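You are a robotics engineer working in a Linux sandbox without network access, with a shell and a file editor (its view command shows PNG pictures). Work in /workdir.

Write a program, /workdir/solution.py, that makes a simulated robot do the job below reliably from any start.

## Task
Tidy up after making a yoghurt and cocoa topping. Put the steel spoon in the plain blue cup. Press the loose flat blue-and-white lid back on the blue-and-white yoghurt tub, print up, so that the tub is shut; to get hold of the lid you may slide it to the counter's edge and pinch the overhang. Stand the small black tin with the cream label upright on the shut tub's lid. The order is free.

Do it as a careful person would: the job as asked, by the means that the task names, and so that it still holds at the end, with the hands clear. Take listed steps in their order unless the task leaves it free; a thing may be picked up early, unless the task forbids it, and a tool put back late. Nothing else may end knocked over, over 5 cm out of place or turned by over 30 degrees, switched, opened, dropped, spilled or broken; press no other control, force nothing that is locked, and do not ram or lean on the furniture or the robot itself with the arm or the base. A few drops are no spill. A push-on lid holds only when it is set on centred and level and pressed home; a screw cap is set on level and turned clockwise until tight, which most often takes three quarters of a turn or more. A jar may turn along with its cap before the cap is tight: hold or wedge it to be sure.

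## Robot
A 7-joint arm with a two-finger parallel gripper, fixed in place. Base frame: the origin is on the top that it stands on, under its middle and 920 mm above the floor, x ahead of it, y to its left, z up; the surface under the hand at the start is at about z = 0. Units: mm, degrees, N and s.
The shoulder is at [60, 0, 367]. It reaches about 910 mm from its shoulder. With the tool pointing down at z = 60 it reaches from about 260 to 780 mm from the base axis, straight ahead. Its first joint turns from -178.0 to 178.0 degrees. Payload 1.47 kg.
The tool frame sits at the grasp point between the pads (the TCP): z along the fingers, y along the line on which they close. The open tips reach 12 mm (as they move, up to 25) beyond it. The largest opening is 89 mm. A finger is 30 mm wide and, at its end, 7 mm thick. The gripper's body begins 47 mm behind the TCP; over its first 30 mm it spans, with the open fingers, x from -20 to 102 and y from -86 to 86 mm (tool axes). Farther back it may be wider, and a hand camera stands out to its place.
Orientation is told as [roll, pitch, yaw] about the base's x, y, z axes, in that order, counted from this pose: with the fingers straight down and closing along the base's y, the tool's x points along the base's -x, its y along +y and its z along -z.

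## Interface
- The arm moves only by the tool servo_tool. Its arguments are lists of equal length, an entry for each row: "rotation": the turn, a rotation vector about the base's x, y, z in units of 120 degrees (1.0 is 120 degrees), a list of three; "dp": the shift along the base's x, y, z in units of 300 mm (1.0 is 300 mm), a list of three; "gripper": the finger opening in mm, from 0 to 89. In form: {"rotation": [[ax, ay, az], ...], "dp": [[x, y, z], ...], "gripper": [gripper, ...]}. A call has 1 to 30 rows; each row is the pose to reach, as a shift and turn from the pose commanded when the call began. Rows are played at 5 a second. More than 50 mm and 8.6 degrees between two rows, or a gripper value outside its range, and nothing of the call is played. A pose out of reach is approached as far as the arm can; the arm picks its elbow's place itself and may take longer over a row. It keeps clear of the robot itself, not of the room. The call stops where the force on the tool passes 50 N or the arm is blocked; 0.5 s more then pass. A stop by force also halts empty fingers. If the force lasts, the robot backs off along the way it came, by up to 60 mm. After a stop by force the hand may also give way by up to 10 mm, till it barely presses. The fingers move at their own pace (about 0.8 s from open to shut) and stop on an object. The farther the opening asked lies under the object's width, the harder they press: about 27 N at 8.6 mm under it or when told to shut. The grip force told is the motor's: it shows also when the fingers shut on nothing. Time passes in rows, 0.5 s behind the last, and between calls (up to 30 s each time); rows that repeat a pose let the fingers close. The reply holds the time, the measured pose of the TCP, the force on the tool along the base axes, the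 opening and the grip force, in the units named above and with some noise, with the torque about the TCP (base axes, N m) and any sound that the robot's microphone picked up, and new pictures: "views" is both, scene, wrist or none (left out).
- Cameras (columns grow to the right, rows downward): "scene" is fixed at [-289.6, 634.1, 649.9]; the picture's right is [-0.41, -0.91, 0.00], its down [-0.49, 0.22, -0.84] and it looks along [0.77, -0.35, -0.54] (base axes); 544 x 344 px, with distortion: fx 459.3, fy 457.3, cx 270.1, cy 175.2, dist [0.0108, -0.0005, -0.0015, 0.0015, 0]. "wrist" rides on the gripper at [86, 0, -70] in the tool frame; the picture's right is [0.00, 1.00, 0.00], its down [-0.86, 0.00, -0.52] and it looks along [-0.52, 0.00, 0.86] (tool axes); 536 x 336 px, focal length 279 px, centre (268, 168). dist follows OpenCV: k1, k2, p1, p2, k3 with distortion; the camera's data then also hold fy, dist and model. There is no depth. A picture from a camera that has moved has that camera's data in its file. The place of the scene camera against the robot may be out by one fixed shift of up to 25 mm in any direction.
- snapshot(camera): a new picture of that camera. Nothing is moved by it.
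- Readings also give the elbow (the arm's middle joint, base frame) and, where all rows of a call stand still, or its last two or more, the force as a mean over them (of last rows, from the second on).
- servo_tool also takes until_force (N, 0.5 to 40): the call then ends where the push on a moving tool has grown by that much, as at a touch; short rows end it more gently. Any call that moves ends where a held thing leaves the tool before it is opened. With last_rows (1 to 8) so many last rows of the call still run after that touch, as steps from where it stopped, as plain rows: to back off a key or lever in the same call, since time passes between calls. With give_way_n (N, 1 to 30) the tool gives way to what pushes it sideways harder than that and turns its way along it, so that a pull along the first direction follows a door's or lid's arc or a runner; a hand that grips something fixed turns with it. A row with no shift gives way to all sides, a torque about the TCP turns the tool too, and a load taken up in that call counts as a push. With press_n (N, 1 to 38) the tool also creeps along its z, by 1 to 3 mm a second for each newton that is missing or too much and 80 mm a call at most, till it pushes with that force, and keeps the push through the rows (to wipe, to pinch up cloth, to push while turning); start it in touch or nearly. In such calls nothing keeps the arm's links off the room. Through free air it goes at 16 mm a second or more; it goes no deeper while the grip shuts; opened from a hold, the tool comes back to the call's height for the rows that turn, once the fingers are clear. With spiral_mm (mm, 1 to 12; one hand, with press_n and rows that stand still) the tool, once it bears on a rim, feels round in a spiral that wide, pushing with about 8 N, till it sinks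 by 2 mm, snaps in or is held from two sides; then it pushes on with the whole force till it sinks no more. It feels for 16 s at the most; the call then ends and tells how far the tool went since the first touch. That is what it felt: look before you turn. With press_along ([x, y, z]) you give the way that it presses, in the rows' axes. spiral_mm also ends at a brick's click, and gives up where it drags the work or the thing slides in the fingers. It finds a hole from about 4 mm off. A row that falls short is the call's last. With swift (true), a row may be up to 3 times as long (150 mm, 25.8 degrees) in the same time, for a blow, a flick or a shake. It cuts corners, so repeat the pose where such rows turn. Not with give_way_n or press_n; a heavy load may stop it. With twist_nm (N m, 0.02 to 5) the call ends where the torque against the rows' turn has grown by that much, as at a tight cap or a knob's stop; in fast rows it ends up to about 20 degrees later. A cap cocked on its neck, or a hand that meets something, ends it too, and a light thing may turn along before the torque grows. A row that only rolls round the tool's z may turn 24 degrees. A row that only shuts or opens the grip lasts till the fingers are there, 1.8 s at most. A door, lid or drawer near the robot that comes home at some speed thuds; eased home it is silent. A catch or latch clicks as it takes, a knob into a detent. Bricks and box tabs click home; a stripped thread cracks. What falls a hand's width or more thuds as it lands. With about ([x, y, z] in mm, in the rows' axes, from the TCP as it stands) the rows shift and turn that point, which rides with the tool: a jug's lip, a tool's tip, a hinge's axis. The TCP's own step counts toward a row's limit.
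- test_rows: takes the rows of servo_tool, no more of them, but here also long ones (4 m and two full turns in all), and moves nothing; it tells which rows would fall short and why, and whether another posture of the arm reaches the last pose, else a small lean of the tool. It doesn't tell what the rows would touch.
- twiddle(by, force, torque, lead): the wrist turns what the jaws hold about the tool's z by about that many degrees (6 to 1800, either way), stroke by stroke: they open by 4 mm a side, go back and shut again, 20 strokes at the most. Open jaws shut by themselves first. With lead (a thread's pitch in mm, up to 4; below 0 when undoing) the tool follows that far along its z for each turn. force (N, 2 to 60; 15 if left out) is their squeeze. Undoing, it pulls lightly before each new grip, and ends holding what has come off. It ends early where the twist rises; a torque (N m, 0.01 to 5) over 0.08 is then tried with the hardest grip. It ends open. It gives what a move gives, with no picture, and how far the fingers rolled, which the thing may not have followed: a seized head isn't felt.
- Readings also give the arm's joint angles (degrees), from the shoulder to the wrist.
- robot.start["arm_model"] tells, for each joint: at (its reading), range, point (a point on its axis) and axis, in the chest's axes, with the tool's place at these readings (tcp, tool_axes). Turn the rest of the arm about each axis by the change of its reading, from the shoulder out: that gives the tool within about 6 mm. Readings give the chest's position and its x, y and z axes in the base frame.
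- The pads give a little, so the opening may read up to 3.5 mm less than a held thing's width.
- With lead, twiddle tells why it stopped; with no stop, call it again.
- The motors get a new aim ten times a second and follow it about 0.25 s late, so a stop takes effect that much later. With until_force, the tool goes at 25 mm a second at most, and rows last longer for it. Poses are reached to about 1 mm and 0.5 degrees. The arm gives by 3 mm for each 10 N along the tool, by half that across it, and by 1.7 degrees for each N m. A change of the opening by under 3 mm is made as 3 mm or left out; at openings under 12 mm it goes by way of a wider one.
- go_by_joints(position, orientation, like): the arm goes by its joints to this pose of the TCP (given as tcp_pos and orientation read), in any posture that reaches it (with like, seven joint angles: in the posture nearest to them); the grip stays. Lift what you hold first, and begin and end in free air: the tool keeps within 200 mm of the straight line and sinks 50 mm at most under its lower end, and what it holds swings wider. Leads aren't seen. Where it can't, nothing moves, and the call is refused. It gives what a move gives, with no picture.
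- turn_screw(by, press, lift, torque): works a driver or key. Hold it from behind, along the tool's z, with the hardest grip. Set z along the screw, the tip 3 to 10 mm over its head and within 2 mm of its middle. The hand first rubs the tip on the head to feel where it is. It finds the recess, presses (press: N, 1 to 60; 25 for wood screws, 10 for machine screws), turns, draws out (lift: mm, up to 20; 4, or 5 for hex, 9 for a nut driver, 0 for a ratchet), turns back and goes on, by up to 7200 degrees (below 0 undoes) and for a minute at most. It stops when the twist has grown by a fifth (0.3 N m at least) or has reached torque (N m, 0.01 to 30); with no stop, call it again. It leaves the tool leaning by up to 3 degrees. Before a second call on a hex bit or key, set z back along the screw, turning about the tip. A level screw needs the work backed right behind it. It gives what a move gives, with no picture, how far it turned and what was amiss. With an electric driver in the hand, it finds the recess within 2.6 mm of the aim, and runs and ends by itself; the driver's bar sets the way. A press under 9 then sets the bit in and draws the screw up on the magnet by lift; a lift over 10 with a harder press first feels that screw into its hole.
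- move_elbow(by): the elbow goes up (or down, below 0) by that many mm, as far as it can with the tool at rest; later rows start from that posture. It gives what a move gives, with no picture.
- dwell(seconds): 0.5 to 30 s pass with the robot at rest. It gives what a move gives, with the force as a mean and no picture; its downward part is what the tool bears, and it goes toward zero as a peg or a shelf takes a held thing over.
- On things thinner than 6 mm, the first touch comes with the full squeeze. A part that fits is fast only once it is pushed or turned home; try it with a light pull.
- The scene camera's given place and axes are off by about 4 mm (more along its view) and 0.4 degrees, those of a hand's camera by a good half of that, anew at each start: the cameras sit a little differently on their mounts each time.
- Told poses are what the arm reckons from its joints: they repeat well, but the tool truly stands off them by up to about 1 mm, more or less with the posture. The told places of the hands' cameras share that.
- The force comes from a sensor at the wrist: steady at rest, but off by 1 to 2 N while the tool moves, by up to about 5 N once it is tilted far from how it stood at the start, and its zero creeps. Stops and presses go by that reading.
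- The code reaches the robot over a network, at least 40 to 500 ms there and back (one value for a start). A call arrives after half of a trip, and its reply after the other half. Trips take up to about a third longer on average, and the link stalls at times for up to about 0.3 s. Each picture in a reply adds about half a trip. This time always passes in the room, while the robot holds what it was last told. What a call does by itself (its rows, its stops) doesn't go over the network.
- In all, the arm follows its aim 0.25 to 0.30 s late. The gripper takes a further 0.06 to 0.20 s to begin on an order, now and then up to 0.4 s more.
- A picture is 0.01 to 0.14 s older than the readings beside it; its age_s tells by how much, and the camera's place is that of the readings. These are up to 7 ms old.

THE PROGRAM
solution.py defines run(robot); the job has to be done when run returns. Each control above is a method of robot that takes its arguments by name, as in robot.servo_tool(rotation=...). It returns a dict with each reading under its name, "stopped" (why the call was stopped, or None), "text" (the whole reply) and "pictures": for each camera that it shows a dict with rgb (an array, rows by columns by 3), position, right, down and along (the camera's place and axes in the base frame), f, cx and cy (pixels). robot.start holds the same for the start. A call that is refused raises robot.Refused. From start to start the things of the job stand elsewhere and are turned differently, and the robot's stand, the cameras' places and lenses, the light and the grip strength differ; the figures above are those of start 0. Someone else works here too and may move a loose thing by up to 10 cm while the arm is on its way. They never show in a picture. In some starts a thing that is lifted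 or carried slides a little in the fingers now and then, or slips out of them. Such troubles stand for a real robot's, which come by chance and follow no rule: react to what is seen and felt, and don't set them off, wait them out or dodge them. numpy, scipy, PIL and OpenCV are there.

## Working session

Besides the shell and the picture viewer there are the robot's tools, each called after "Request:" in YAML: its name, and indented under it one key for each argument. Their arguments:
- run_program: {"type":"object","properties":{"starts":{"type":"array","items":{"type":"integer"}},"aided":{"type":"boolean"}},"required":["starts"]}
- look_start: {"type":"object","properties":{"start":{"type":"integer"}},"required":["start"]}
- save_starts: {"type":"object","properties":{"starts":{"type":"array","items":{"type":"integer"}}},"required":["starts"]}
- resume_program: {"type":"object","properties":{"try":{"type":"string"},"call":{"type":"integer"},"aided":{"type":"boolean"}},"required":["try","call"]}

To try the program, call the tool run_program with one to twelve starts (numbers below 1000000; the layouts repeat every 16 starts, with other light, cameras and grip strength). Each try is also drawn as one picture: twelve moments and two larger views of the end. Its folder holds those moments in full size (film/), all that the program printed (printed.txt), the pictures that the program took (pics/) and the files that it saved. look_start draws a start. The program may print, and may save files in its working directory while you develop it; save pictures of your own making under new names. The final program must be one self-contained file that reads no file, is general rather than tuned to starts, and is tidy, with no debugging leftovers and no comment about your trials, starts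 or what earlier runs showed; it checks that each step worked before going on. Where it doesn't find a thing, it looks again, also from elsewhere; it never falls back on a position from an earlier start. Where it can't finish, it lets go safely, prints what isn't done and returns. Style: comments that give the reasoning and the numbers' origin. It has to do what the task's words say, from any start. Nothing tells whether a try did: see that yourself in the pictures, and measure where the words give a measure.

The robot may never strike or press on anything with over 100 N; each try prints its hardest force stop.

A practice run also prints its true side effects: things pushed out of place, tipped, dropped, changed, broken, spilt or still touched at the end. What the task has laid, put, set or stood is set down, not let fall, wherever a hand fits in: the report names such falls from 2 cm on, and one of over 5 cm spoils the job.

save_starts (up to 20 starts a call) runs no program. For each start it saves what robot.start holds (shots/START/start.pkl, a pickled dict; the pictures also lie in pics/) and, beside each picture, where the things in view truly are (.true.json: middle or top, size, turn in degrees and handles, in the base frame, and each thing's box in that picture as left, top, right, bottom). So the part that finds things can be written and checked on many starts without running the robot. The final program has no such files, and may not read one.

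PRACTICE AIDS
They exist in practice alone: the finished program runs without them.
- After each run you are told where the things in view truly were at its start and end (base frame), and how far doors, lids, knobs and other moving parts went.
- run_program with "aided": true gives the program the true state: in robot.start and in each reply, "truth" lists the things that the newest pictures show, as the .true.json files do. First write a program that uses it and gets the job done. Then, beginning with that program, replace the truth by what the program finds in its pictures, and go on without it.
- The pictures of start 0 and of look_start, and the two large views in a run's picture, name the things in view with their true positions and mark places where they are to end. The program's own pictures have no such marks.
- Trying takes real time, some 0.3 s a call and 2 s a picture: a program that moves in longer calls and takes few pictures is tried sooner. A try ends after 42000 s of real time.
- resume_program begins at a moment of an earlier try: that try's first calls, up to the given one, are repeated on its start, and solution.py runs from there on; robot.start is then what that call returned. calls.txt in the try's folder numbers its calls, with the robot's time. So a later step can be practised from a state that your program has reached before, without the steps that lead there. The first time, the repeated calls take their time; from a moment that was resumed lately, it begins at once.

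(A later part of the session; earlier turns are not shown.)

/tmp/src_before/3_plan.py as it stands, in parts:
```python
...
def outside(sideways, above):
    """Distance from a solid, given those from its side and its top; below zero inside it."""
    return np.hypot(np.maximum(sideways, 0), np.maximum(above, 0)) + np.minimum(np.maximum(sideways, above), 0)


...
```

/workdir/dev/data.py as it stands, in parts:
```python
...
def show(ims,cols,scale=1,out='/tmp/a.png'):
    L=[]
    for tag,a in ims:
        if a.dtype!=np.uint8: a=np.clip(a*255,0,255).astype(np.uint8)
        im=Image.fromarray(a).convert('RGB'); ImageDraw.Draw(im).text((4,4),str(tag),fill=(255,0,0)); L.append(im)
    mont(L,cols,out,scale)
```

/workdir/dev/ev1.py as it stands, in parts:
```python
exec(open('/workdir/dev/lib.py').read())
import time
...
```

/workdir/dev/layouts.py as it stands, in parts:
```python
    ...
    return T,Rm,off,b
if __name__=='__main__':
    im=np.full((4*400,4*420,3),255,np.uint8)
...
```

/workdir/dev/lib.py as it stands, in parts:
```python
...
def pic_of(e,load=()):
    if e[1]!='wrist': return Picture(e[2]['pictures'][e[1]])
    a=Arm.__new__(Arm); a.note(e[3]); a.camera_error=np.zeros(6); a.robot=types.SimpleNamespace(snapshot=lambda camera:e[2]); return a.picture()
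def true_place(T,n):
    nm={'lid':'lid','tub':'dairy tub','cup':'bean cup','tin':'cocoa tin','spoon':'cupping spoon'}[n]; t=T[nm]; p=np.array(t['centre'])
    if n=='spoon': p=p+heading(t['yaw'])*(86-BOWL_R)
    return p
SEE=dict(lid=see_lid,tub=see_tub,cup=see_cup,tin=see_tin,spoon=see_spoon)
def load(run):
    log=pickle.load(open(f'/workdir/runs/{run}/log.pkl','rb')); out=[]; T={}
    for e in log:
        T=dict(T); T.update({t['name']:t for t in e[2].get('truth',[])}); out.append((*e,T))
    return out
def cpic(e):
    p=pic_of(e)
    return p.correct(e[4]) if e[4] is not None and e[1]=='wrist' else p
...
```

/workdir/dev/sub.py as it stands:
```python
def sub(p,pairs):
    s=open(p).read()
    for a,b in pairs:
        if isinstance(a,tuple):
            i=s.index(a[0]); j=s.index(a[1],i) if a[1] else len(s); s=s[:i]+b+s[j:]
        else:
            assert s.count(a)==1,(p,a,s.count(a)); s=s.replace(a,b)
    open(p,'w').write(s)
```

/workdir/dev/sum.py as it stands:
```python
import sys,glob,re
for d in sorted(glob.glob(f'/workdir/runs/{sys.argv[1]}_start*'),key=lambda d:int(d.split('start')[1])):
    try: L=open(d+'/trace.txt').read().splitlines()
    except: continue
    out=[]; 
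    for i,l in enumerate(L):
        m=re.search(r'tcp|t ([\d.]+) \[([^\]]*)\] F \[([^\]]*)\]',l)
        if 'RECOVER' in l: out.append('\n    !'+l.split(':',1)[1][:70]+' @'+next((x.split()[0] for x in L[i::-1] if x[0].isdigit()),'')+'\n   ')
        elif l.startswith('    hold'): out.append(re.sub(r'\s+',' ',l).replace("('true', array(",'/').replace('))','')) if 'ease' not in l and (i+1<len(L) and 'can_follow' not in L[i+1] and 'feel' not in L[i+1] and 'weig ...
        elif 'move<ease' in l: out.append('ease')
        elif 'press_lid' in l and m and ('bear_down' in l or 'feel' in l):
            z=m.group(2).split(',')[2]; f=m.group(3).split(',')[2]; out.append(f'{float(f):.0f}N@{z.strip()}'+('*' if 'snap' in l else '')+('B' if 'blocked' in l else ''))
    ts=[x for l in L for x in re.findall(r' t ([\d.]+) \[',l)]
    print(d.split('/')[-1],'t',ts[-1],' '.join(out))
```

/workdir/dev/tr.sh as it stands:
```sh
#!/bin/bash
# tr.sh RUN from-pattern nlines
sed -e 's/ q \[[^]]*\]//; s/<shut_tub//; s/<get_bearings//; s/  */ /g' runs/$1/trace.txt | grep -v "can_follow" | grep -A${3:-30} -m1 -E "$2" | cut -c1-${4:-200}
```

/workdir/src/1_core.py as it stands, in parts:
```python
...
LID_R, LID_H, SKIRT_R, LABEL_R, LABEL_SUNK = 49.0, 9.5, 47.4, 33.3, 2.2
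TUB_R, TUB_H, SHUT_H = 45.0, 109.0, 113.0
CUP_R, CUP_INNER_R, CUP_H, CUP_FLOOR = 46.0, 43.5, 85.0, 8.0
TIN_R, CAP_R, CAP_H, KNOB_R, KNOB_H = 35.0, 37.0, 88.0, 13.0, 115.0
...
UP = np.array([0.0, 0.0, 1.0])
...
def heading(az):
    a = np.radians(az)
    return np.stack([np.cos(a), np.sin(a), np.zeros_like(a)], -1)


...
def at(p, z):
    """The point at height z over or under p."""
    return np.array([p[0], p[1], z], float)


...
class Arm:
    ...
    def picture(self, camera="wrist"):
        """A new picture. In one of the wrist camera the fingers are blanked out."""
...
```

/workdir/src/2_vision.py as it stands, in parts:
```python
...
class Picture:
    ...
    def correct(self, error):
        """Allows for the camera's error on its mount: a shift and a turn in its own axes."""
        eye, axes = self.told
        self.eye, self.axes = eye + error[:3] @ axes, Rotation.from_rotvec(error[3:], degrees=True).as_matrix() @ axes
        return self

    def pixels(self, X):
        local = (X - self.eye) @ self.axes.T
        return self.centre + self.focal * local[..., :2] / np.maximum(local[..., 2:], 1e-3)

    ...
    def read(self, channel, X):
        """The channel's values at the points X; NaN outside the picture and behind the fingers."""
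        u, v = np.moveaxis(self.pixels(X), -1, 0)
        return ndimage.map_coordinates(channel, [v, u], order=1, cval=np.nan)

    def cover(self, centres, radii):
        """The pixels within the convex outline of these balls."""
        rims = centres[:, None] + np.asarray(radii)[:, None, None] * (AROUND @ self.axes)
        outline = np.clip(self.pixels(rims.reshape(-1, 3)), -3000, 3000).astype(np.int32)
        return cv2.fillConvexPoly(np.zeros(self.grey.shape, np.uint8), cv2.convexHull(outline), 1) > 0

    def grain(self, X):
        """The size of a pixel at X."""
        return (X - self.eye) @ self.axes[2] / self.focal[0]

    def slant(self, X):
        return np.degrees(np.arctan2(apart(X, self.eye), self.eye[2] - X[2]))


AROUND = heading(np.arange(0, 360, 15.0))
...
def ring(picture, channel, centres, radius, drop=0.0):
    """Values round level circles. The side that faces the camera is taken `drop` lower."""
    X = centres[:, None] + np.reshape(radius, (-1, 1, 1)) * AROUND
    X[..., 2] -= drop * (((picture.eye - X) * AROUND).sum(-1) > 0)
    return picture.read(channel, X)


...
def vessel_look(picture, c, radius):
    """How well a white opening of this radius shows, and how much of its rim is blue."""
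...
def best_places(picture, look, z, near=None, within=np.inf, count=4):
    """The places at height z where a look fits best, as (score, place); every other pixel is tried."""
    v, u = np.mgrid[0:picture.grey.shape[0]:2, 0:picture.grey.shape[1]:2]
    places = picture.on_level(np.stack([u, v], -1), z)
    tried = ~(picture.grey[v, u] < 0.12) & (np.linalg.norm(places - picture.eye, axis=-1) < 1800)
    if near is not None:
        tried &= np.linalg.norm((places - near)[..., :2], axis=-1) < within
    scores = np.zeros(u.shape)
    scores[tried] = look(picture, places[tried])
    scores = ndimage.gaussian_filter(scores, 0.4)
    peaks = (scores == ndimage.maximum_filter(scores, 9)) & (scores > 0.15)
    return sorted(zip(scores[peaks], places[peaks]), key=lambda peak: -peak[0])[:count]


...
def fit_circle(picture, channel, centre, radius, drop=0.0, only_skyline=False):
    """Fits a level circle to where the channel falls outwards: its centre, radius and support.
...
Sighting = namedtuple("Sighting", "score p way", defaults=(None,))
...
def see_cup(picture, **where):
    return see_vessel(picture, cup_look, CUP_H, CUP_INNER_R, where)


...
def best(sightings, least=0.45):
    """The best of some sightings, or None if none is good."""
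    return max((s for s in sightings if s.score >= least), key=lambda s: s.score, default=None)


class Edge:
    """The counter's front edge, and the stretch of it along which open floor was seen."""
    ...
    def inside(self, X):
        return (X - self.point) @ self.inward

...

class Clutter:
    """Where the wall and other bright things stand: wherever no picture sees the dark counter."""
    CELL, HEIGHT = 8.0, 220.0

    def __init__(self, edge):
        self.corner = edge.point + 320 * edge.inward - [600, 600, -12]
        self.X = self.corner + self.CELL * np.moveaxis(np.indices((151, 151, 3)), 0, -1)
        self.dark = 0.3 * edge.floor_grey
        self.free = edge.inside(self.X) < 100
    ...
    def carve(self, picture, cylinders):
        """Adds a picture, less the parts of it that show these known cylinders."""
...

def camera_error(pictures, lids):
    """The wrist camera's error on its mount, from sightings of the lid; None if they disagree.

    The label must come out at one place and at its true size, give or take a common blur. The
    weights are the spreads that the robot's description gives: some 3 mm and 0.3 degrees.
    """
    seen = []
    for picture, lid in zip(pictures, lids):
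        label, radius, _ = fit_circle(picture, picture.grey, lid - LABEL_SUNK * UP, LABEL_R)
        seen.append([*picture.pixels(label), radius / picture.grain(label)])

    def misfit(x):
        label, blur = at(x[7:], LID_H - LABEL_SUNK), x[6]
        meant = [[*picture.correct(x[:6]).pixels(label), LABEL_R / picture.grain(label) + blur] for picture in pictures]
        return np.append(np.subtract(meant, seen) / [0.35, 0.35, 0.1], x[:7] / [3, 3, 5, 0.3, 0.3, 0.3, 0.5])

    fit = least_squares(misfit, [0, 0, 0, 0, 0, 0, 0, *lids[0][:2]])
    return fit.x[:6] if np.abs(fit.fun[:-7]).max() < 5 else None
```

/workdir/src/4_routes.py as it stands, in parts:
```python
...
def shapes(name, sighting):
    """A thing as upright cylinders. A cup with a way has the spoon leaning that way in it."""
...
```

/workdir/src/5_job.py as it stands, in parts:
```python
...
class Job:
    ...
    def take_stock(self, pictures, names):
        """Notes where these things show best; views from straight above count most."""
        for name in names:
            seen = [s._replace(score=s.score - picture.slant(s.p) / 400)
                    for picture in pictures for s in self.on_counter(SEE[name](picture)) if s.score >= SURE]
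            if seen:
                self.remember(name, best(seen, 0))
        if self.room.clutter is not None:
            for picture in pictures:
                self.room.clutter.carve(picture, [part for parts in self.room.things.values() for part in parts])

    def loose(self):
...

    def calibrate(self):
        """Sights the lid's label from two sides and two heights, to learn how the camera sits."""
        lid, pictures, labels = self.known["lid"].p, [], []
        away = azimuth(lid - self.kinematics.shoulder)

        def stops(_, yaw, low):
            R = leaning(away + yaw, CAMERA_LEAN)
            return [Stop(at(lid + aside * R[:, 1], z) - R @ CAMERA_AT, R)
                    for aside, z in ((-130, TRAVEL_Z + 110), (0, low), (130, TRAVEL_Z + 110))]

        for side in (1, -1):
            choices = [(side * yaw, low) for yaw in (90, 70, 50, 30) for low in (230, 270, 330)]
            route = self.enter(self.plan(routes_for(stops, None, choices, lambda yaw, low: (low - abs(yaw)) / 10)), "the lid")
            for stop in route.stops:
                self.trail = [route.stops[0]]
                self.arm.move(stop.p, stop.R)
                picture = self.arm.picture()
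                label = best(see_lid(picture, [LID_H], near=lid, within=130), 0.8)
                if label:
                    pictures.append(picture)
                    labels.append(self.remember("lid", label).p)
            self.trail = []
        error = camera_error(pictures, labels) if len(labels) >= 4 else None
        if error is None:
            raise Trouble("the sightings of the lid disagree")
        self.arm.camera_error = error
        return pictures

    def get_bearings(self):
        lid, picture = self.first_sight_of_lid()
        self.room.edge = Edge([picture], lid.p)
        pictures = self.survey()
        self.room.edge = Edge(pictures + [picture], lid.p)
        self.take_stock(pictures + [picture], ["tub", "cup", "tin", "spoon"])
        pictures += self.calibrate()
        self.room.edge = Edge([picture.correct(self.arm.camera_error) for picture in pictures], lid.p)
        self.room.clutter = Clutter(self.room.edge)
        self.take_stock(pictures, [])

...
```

```bash
cd /workdir; python dev/sum.py 047; dev/tr.sh 047_start38 "plans the tin" 22 230
```

```text
047_start33 t 287.7  hold [-0. 0.9 65.7] 1.0 /[-1.3, -0.2, 65.5] 1N@142.0 12N@141.5 19N@140.2* 12N@140.3 6N@140.5 3N@140.6
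047_start37 t 341.6  hold [ 0. 0.9 65.7] -1.0 /[ 1.7, 0.6, 64. ] 0N@143.7 4N@143.6 2N@143.8 11N@143.2 18N@143.0 25N@141.8* 20N@141.8 13N@142.0 6N@142.2 3N@142.3
047_start38 t 399.3  hold [-0. -1.3 65.7] 1.5 /[-1.5, -0.1, 67.9] -0N@142.4 11N@141.7 18N@140.4* 12N@140.6 6N@140.8 2N@140.9 
    ! stopped in row 6: the force on the tool passed its limit at 106 N (th @134
    
    ! stopped in row 7: the force on the tool passed its limit at 95 N (the @144
    
    ! stopped in row 7: the force on the tool passed its limit at 132 N (th @154
    
    ! stopped in row 7: the arm was blocked; the commanded pose is now the  @164
    
    ! stopped in row 6: the arm was blocked (hand on something outside); th @174
    
    ! stopped in row 6: the arm was blocked (hand on something outside); th @184
   
047_start40 t 339.5  hold [ 0. -0.9 65.7] 1.0 /[ 0.7, 1.1, 65.6] 1N@141.8 11N@141.3 18N@141.0 25N@140.1* 20N@140.1 13N@140.3 7N@140.5 3N@140.6
047_start41 t 863.7  hold [-0. -0.9 65.7] 1.0 /[ 0.6, -1.1, 64.6] 0N@145.7 2N@145.5 3N@142.6 11N@142.2 19N@142.1 26N@140.7* 20N@140.7 12N@140.8 6N@141.1 2N@141.1 
    ! the cup is nowhere to be seen @170
    
    ! the cup is nowhere to be seen @234
    
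    ! the cup is nowhere to be seen @276
    
    ! the cup is nowhere to be seen @316
    
    ! the cup is nowhere to be seen @356
    
    ! the cup is nowhere to be seen @396
   
047_start42 t 261.2  hold [ 0. -0.4 65.7] 0.5 /[-1.1, 0.3, 68.4] 1N@142.8 11N@142.3 18N@142.0 25N@140.8* 19N@140.9 12N@141.0 6N@141.2 2N@141.4
 plans the tin [(54.4, [90.0, 66.0, 280.0]), (54.6, [80.0, 66.0, 280.0]), (62.6, [90.0, 66.0, 235.0]), (62.7, [80.0, 66.0, 235.0])] [ 19. 29. 5. 103. 84. 56. -126.] cam [-0.64 1.28 -3.73 0.09 -0.24 0.07]
131 jump<stand_tin t 286.6 [578.3, 302.6, 310.8] F [0.4, -0.7, -2.0] w 88.9 
132 grip<stand_tin t 288.1 [578.2, 302.8, 310.8] F [0.5, -0.6, -1.6] w 83.6 
134 move<visit<stand_tin t 290.4 [578.7, 329.5, 180.4] F [-1.0, -0.1, 1.2] w 83.6 stopped in row 6: the force on the tool passed its limit at 
 RECOVER <run_path>.Trouble: stopped in row 6: the force on the tool passed its limit at 106 N (the readings are from after the stop); the commanded pose is now the measured one
135 move<leave<recover t 292.2 [578.4, 302.6, 312.1] F [0.4, -0.5, -1.4] w 83.6 
136 jump<view<find<tin_on_tub<stand_tin t 294.7 [565.7, 388.8, 316.2] F [0.6, -0.7, -0.7] w 83.6 
137 grip<view<find<tin_on_tub<stand_tin t 296.2 [565.6, 388.8, 316.2] F [0.4, -0.4, -0.6] w 88.9 
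138 view<find<tin_on_tub<stand_tin PIC 32 
 seen tin [578.9 424. 115. ] 1.00 err [-1.1 -0. ]
139 jump<view<find<stand_tin t 300.8 [412.3, 705.9, 315.1] F [1.0, -1.0, -0.7] w 88.9 
140 view<find<stand_tin PIC 33 
 seen lid [428.7 740.7 113. ] 1.00 err [-1.3 -0.3]
 plans the tin [(54.5, [90.0, 66.0, 280.0]), (54.6, [80.0, 66.0, 280.0]), (62.6, [90.0, 66.0, 235.0]), (62.7, [80.0, 66.0, 235.0])] [ 19. 29. 5. 103. 84. 56. -126.] cam [-0.64 1.28 -3.73 0.09 -0.24 0.07]
141 jump<stand_tin t 308.3 [578.0, 303.1, 310.2] F [0.3, -0.7, -1.7] w 88.9 
142 grip<stand_tin t 309.7 [578.0, 303.0, 310.1] F [0.3, -0.7, -1.5] w 83.6 
144 move<visit<stand_tin t 312.3 [591.6, 336.7, 154.4] F [-0.6, -2.8, -4.9] w 83.6 stopped in row 7: the force on the tool passed its limit at 
 RECOVER <run_path>.Trouble: stopped in row 7: the force on the tool passed its limit at 95 N (the readings are from after the stop); the commanded pose is now the measured one
145 move<leave<recover t 314.4 [578.5, 305.9, 316.8] F [0.2, -1.2, -1.7] w 83.6 
146 jump<view<find<tin_on_tub<stand_tin t 316.9 [565.6, 388.7, 316.1] F [0.5, -0.7, 0.1] w 83.6 
147 grip<view<find<tin_on_tub<stand_tin t 318.4 [565.5, 388.6, 315.9] F [0.7, -0.6, -0.8] w 88.9 
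148 view<find<tin_on_tub<stand_tin PIC 34 
 seen tin [578.8 423.8 115. ] 1.00 err [-1.2 -0.2]
```

View /workdir/runs/047_start38/film.png

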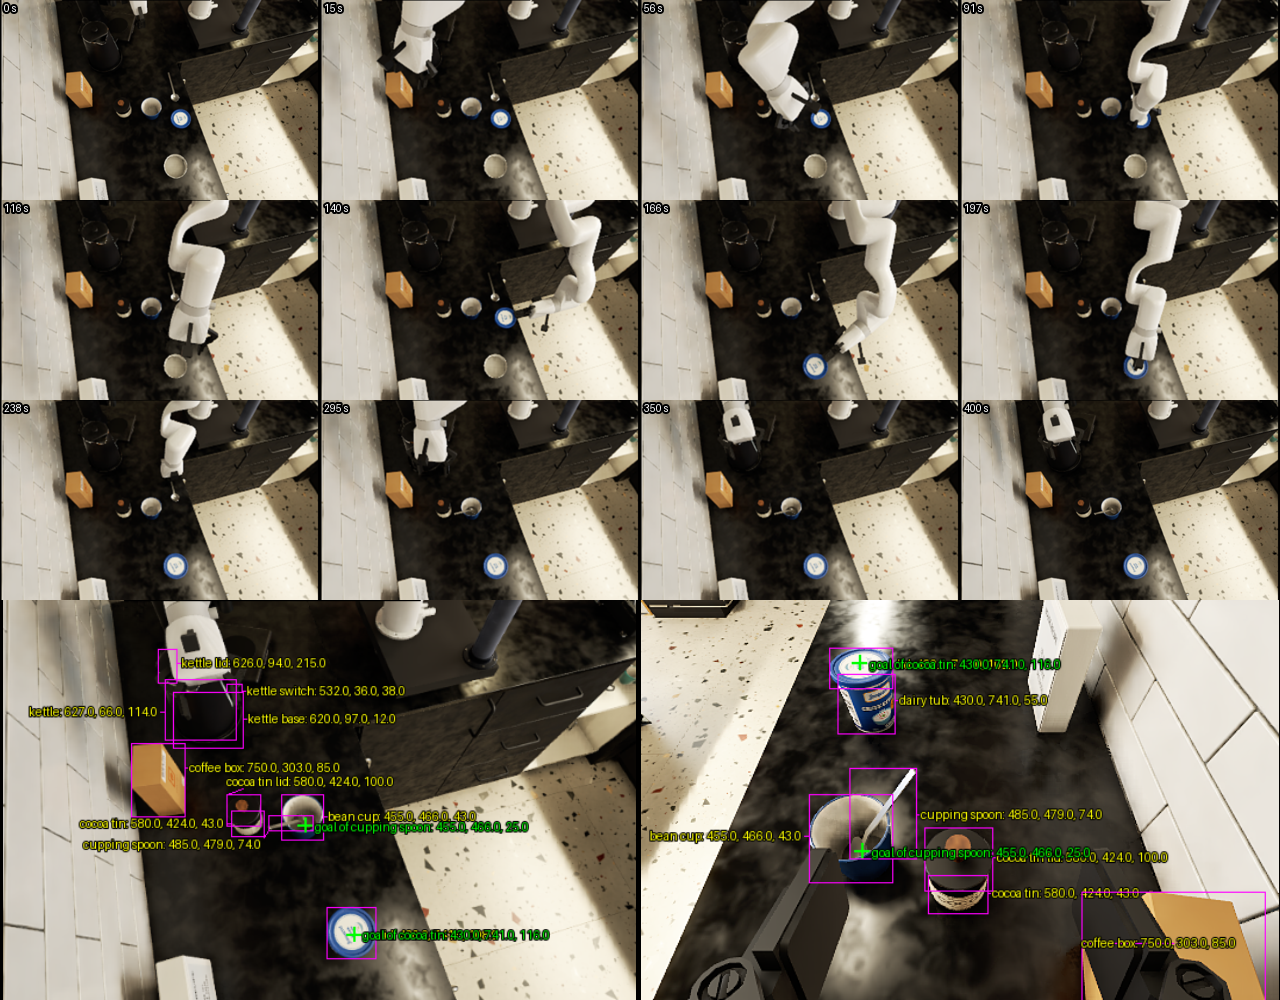

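```bash
cd /workdir; cat > dev/ev6.py <<'EOF'
exec(open('/workdir/dev/lib.py').read())
from PIL import Image
def bearings(run):
    L=load(run); err=L[-1][4]
    ents=[e for e in L if e[1]=='wrist' and ('get_bearings' in e[0] or 'calibrate' in e[0])][1:]
    return L,[pic_of(e).correct(err) for e in ents],ents
if __name__=='__main__':
    L,P,E=bearings(sys.argv[1]); print([e[0].split()[1][:12] for e in E])
    xs=np.arange(150,950,2.); ys=np.arange(-200,900,2.)
    X=np.stack(np.broadcast_arrays(xs[::-1,None],ys[None,::-1],0.),-1)
    ims=[]
    for p in P[1:7]:
        g=np.nan_to_num(p.read(p.grey,X)); ims.append(np.repeat((np.clip(g/0.35,0,1)**0.7*255).astype(np.uint8)[...,None],3,2))
    show(ims,3,0.8)
EOF
python dev/ev6.py 047_start38
```

```text
['view<first_s', 'view<survey<', 'view<survey<', 'view<survey<', 'view<survey<', 'view<survey<', 'view<survey<', 'calibrate<ge', 'calibrate<ge', 'calibrate<ge', 'calibrate<ge', 'calibrate<ge', 'calibrate<ge']Traceback (most recent call last):
  File "/workdir/dev/ev6.py", line 14, in <module>
    show(ims,3,0.8)
    ~~~~^^^^^^^^^^^
  File "/workdir/dev/data.py", line 13, in show
    for tag,a in ims:
        ^^^^^
ValueError: too many values to unpack (expected 2)
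```

View /tmp/a.png

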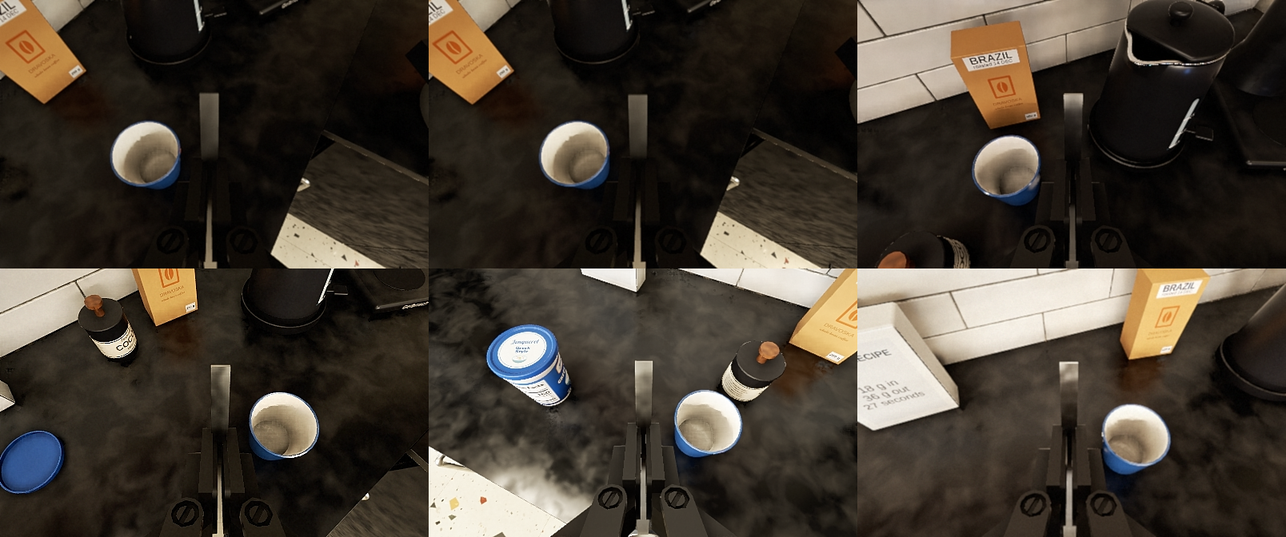

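```bash
cd /workdir; sed -i "s/ims.append(np.repeat(\(.*\),3,2))/ims.append(('',np.repeat(\1,3,2)))/" dev/ev6.py; python dev/ev6.py 047_start38 >/dev/null
```

```text
(no output)
```

View /tmp/a.png

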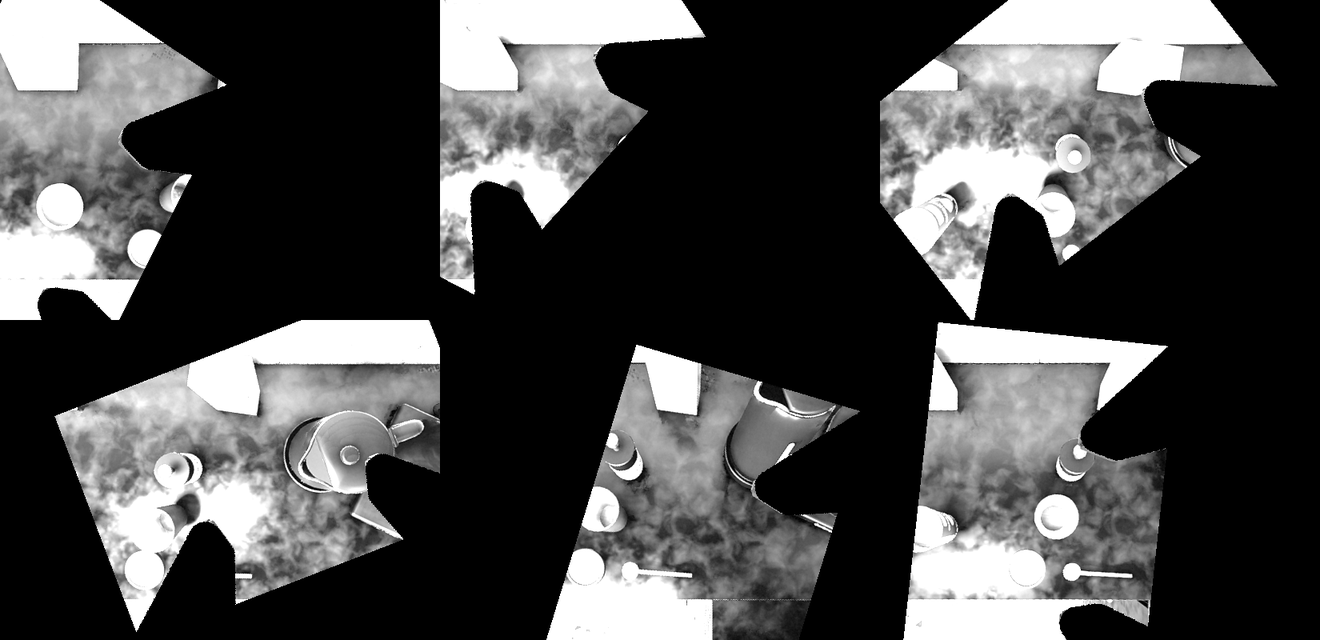

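```bash
cd /workdir; cat > dev/ev7.py <<'EOF'
exec(open('/workdir/dev/ev6.py').read().split("if __name__")[0])
import itertools,time
def blur(a,s): return cv2.GaussianBlur(a,(0,0),s)
def pattern(p,X):
    g=np.log(p.read(blur(p.grey,0.7),X)+0.02).astype(np.float32); ok=np.isfinite(g).astype(np.float32); g=np.nan_to_num(g)
    d=blur(g,0.8)/(blur(ok,0.8)+1e-6)-blur(g,3.5)/(blur(ok,3.5)+1e-6); d*=ok
    return d/np.sqrt(blur(d*d,2.5)+1e-5),ok
def agree(P,X):
    pats=[pattern(p,X) for p in P]; out=[]
    for (i,(a,oa)),(j,(b,ob)) in itertools.combinations(enumerate(pats),2):
        if np.linalg.norm(P[i].eye-P[j].eye)<60: continue
        o=oa*ob; s=5
        c=blur(a*b,s)/np.sqrt(blur(a*a*o,s)*blur(b*b*o,s)+1e-6); out.append(np.where(blur(o,s)>0.7,c,0))
    return np.sort(out,0)
ims=[]
for run in sys.argv[1:]:
    L,P,E=bearings(run); T=E[-1][5]; lid=np.array(T['lid']['centre']); ed=Edge(P,lid)
    a=np.arange(-100,640,3.); b=np.arange(-750,750,3.)
    X=ed.point+a[::-1,None,None]*ed.inward+b[None,::-1,None]*ed.along
    t0=time.time(); S=agree(P,X); print(run,len(S),time.time()-t0)
    im=np.stack([S[-1],S[-2],S[-2]],-1); im=(np.clip((im-.3)/.6,0,1)*255).astype(np.uint8).copy()
    for n,r in (('kettle lid',75),('coffee box',50),('recipe block',50),('dairy tub',45),('bean cup',45),('cocoa tin',37)):
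        if n in L[-1][5]:
            c=np.array(T.get(n,L[-1][5][n])['centre'])-ed.point; cv2.circle(im,(int((b[-1]-c@ed.along)/3),int((a[-1]-c@ed.inward)/3)),int(r/3),(0,255,0),1)
    ims.append((run,im))
show(ims,3,0.9)
EOF
python dev/ev7.py 047_start38 047_start33 047_start37 047_start40 047_start41 047_start42 033_start35 033_start36 033_start39 030_start32 030_start34 029_start0
```

```text
047_start38 77 0.6273031234741211
047_start33 77 0.5962119102478027
047_start37 77 0.5860376358032227
047_start40 77 0.5685217380523682
047_start41 77 0.5364594459533691
047_start42 77 0.5440020561218262
033_start35 77 0.6017343997955322
033_start36 77 0.6385500431060791
033_start39 75 0.5257349014282227
030_start32 77 0.6486704349517822
030_start34 77 0.6129145622253418
029_start0 77 0.6401846408843994
```

View /tmp/a.png

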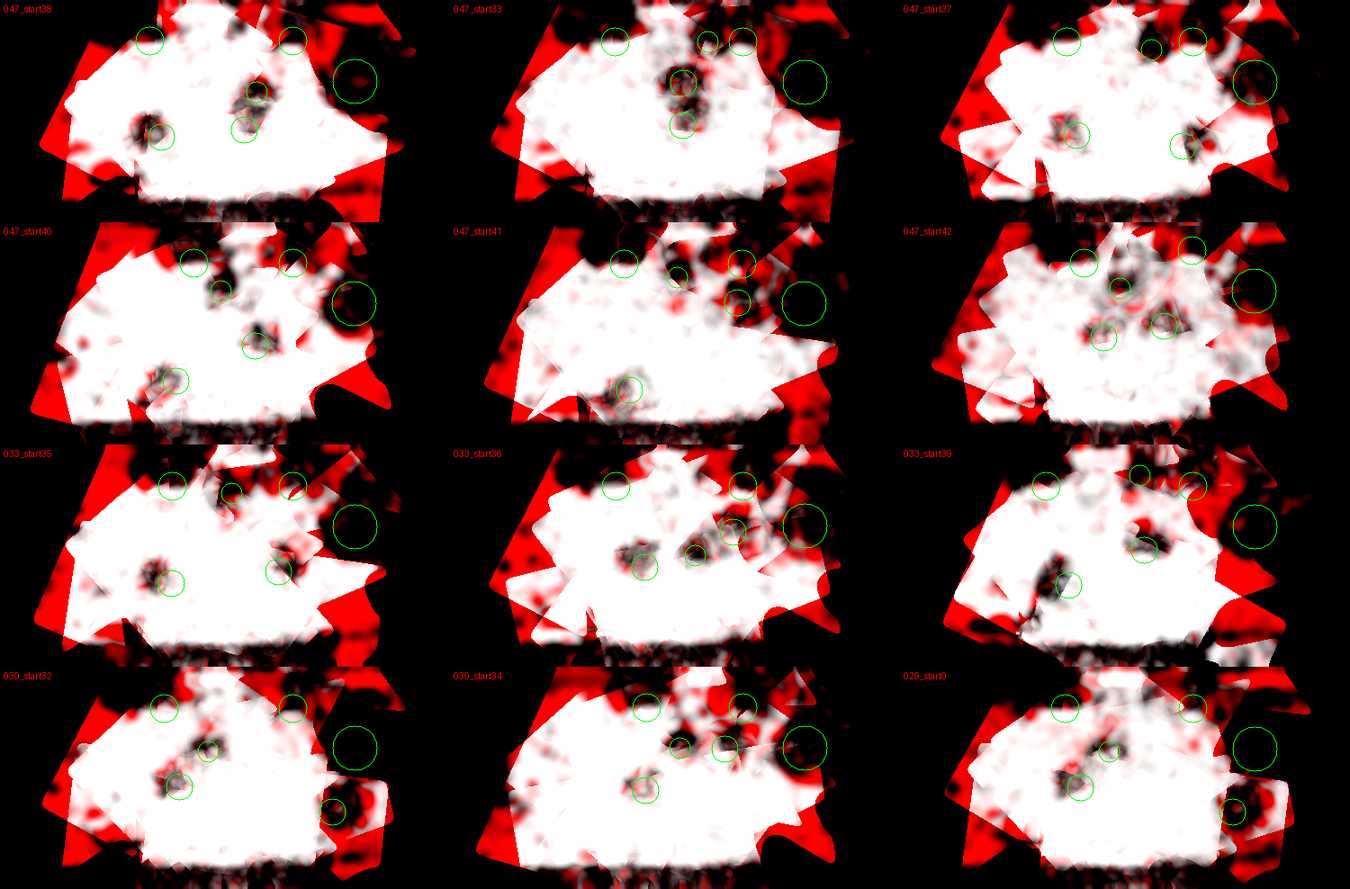

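```bash
cd /workdir; python - <<'EOF'
exec(open('dev/lib.py').read())
ims=[]
L=load('047_start41'); n=0
for i,e in enumerate(L):
    if 'spoon_in_cup' in e[0] and 'survey' not in e[0] or (i in (30,31,32,33,34,35,36)):
        pic=cpic(e); cup=at(e[5]['bean cup']['centre'],CUP_H); u,v=pic.pixels(cup)
        if not (20<u<516 and 20<v<316): continue
        c=cup[None]; margin=max(2*pic.grain(cup),2.5)
        print(i,e[0][:30],[(round(float(s.score),2),(s.p-cup).round(1)) for s in see_cup(pic,near=cup,within=130)],np.round(vessel_look(pic,c,CUP_INNER_R),2).ravel(),round(pic.slant(cup)),fit_circle(pic,pic.grey,cup,CUP_INNER_R,only_skyline=True)[1:],ring(pic,pic.blue,c,CUP_INNER_R-2.5*margin).round(2).max())
        im=np.pad(e[2]['pictures']['wrist']['rgb'],((70,70),(70,70),(0,0)))[int(v):int(v)+140,int(u):int(u)+140]
        ims.append((str(i),cv2.resize(im,None,fx=2,fy=2,interpolation=cv2.INTER_CUBIC))); n+=1
        if n==5: break
show(ims,5,1)
EOF
```

```text
25 106 view<find<spoon_in_cup<sto [(0.92, array([ 0.2, -1.1,  0. ]))] [1.   0.95] 1 (np.float64(43.418430556905484), np.float64(0.6888888888888889)) -0.01
29 130 view<find<spoon_in_cup<sto [(0.2, array([ 0.2, -0.5,  0. ]))] [0.96 0.95] 0 (np.float64(43.70813447593085), np.float64(0.5333333333333333)) -0.02
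32 136 view<survey<find<spoon_in_ [(0.19, array([0.6, 2.6, 0. ]))] [0.5  0.83] 28 (np.float64(43.56485119080237), np.float64(0.2222222222222222)) nan
33 138 view<survey<find<spoon_in_ [] [0.99 0.98] 8 (np.float64(43.384871391395414), np.float64(0.8666666666666667)) -0.07
35 142 view<survey<find<spoon_in_ [(0.79, array([ 0.1, -0.7,  0. ]))] [0.85 0.61] 35 (np.float64(43.35780199525374), np.float64(0.5555555555555556)) -0.01
```

View /tmp/a.png

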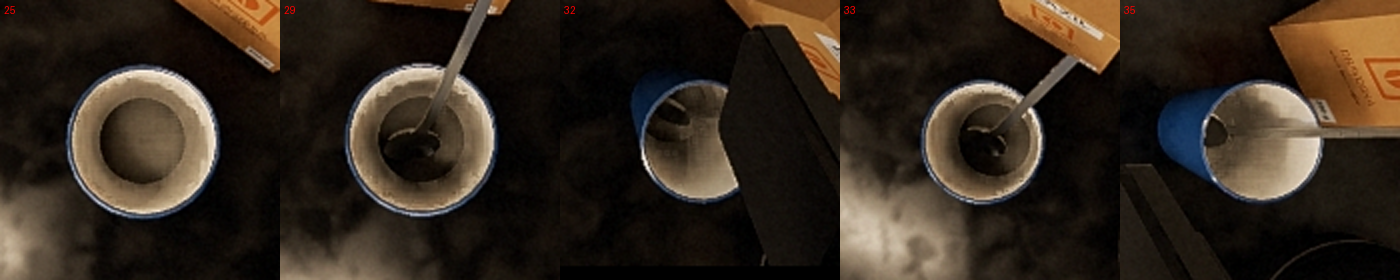

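```bash
cd /workdir; python - <<'EOF'
exec(open('dev/sub.py').read())
sub('src/2_vision.py',[
('''        u, v = np.moveaxis(self.pixels(X), -1, 0)
        return ndimage.map_coordinates(channel, [v, u], order=1, cval=np.nan)
''','''        pixels = self.pixels(X).astype(np.float32).reshape(-1, 2)
        sheet = np.pad(pixels, ((0, 128 - len(pixels) % 128), (0, 0))).reshape(-1, 128, 2)
        values = cv2.remap(channel, sheet, None, cv2.INTER_LINEAR, borderValue=np.nan)
        return values.ravel()[:len(pixels)].reshape(X.shape[:-1])
'''),
("tried = ~(picture.grey[v, u] < 0.12) & (np.linalg.norm(places - picture.eye, axis=-1) < 1800)",
 "tried = (cv2.dilate(np.nan_to_num(picture.grey), np.ones((41, 41)))[v, u] > 0.12) & (np.linalg.norm(places - picture.eye, axis=-1) < 1500)"),
(('class Clutter:','def camera_error'),'''def blur(image, width):
    return cv2.GaussianBlur(image, (0, 0), width)


class Clutter:
    """Where other things stand, as a map of the counter.

    The wall and bright things stand where no picture sees the dark counter. Black things do not
    show that way, but they hide the counter's cloudy pattern, on which all views of it agree.
    """
    CELL, HEIGHT = 3.0, 240.0

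    def __init__(self, edge):
        self.corner, self.axes = edge.point - 840 * edge.along, np.array([edge.inward, edge.along])
        self.X = self.corner + self.CELL * np.moveaxis(np.indices((240, 560)), 0, -1) @ self.axes
        self.dark_grey = 0.3 * edge.floor_grey
        self.bright = np.zeros((2, *self.X.shape[:2]), int)     # counted at two heights
        self.dark = (edge.inside(self.X) < 100) | (self.bright > 0)
        self.bare = edge.inside(self.X) < 100
        self.patterns = []
        self.field = np.full(self.bare.shape, 500.0)

    def add(self, picture, cylinders):
        """Adds a picture, less the parts of it that show these known cylinders."""
        grey = picture.grey.copy()
        for c, radius, top in cylinders:
            hoops = np.concatenate([at(c, z) + radius * AROUND for z in (0, top)])
            grey[picture.cover(hoops, [4.0] * len(hoops))] = np.nan
            self.bare |= np.linalg.norm(self.X - at(c, 0), axis=-1) < radius + 20
        plain = ndimage.grey_closing(np.nan_to_num(grey), 5) + 0 * grey      # wipes out print and grout
        values = np.array([picture.read(plain, self.X + z * UP) for z in (12, 28)])
        self.dark |= values < self.dark_grey
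        self.bright += values >= self.dark_grey
        # The pattern: details of 5 to 20 mm, brought to an even strength.
        plan = np.log(picture.read(blur(grey, 0.7), self.X) + 0.02)
        seen, plan = np.isfinite(plan).astype(np.float32), np.nan_to_num(plan)
        detail = seen * (blur(plan, 0.8) / (blur(seen, 0.8) + 1e-6) - blur(plan, 3.5) / (blur(seen, 3.5) + 1e-6))
        detail /= np.sqrt(blur(detail ** 2, 2.5) + 1e-5)
        for eye, other, other_seen in self.patterns:
            if np.linalg.norm(eye - picture.eye) > 60:
                both = seen * other_seen
                likeness = blur(detail * other, 5) / np.sqrt(blur(detail ** 2 * both, 5) * blur(other ** 2 * both, 5) + 1e-6)
                self.bare |= (likeness > 0.62) & (blur(both, 5) > 0.6)
        self.patterns.append((picture.eye, detail, seen))

    def update(self):
        """Drops the specks that glare and chance leave, and works out the distances."""
        def blobs(mask, width):
            core = ndimage.distance_transform_edt(mask) * self.CELL > width / 2
            return (ndimage.distance_transform_edt(~core) * self.CELL <= width / 2) & core.any()

        # A thing's foot looks alike from all sides too, which makes it seem 15 mm smaller.
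        hidden = ndimage.binary_dilation(blobs(~blobs(self.bare, 24), 90), iterations=int(15 / self.CELL))
        solid = hidden | blobs((~self.dark & (self.bright >= 2)).all(0), 30)
        self.field = self.CELL * (ndimage.distance_transform_edt(~solid) - ndimage.distance_transform_edt(solid))

    def gap(self, X):
        cells = np.moveaxis((X - self.corner) @ self.axes.T / self.CELL, -1, 0)
        sideways = ndimage.map_coordinates(self.field, cells, order=1, mode="nearest")
        return outside(sideways, X[..., 2] - self.HEIGHT)


'''),
])
sub('src/5_job.py',[('''                self.room.clutter.carve(picture, [part for parts in self.room.things.values() for part in parts])
''','''                self.room.clutter.add(picture, [part for parts in self.room.things.values() for part in parts])
            self.room.clutter.update()
''')])
EOF
cat > dev/ev7.py <<'EOF'
exec(open('/workdir/dev/ev6.py').read().split("if __name__")[0])
import time
ims=[]
for run in sys.argv[1:]:
    L,P,E=bearings(run); T=E[-1][5]; lid=np.array(T['lid']['centre']); ed=Edge(P,lid); T={**L[-1][5],**T}
    cyl=[]
    for n,z in (('lid',LID_H),('tub',TUB_H),('cup',CUP_H),('tin',KNOB_H),('spoon',6)):
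        cyl+=shapes(n,Sighting(1,at(true_place(T,n),z),-heading(T['cupping spoon']['yaw']) if n=='spoon' else None))
    t0=time.time(); c=Clutter(ed)
    for p in P: c.add(p,cyl)
    t1=time.time(); c.update(); 
    im=np.zeros((*c.field.shape,3),np.uint8); im[c.bare]=(70,70,70); im[c.field<0]=(150,0,0); im[(~c.dark&(c.bright>=2)).all(0)]=(255,200,0)
    def px(X): return tuple(((np.array(X)-c.corner)@c.axes.T/3)[::-1].astype(int).tolist())
    for n,r in (('kettle lid',75),('dairy tub',45),('bean cup',45),('cocoa tin',37)):
        if n in T: cv2.circle(im,px(T[n]['centre']),int(r/3),(0,255,0),1)
    for n in ('coffee box','recipe block'):
        if n in T:
            t=T[n]; w=heading(t['yaw']); v=heading(t['yaw']+90); s=np.array(t['size'])/2
            cv2.polylines(im,[np.array([px(t['centre']+a*s[0]*w+b*s[1]*v) for a,b in ((1,1),(1,-1),(-1,-1),(-1,1))])],True,(0,255,255))
    ims.append((run,im[::-1,::-1].copy()))
print(t1-t0,time.time()-t1)
show(ims,3,0.8)
EOF
python dev/ev7.py 047_start38 047_start33 047_start37 047_start40 047_start41 047_start42 033_start35 033_start36 033_start39 030_start32 030_start34 029_start0; python - <<'EOF'
exec(open('dev/lib.py').read())
import time
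L=load('047_start41'); pic=cpic(L[29])
for n in SEE:
    t=time.time(); s=best(SEE[n](pic),0); print(n,round(time.time()-t,2),s and round(float(s.score),2))
EOF
```

```text
1.8490779399871826 0.04417777061462402
lid 1.4 0.13
tub 0.81 0.04
cup 0.73 0.92
tin 0.77 0.9
spoon 0.22 0.42
```

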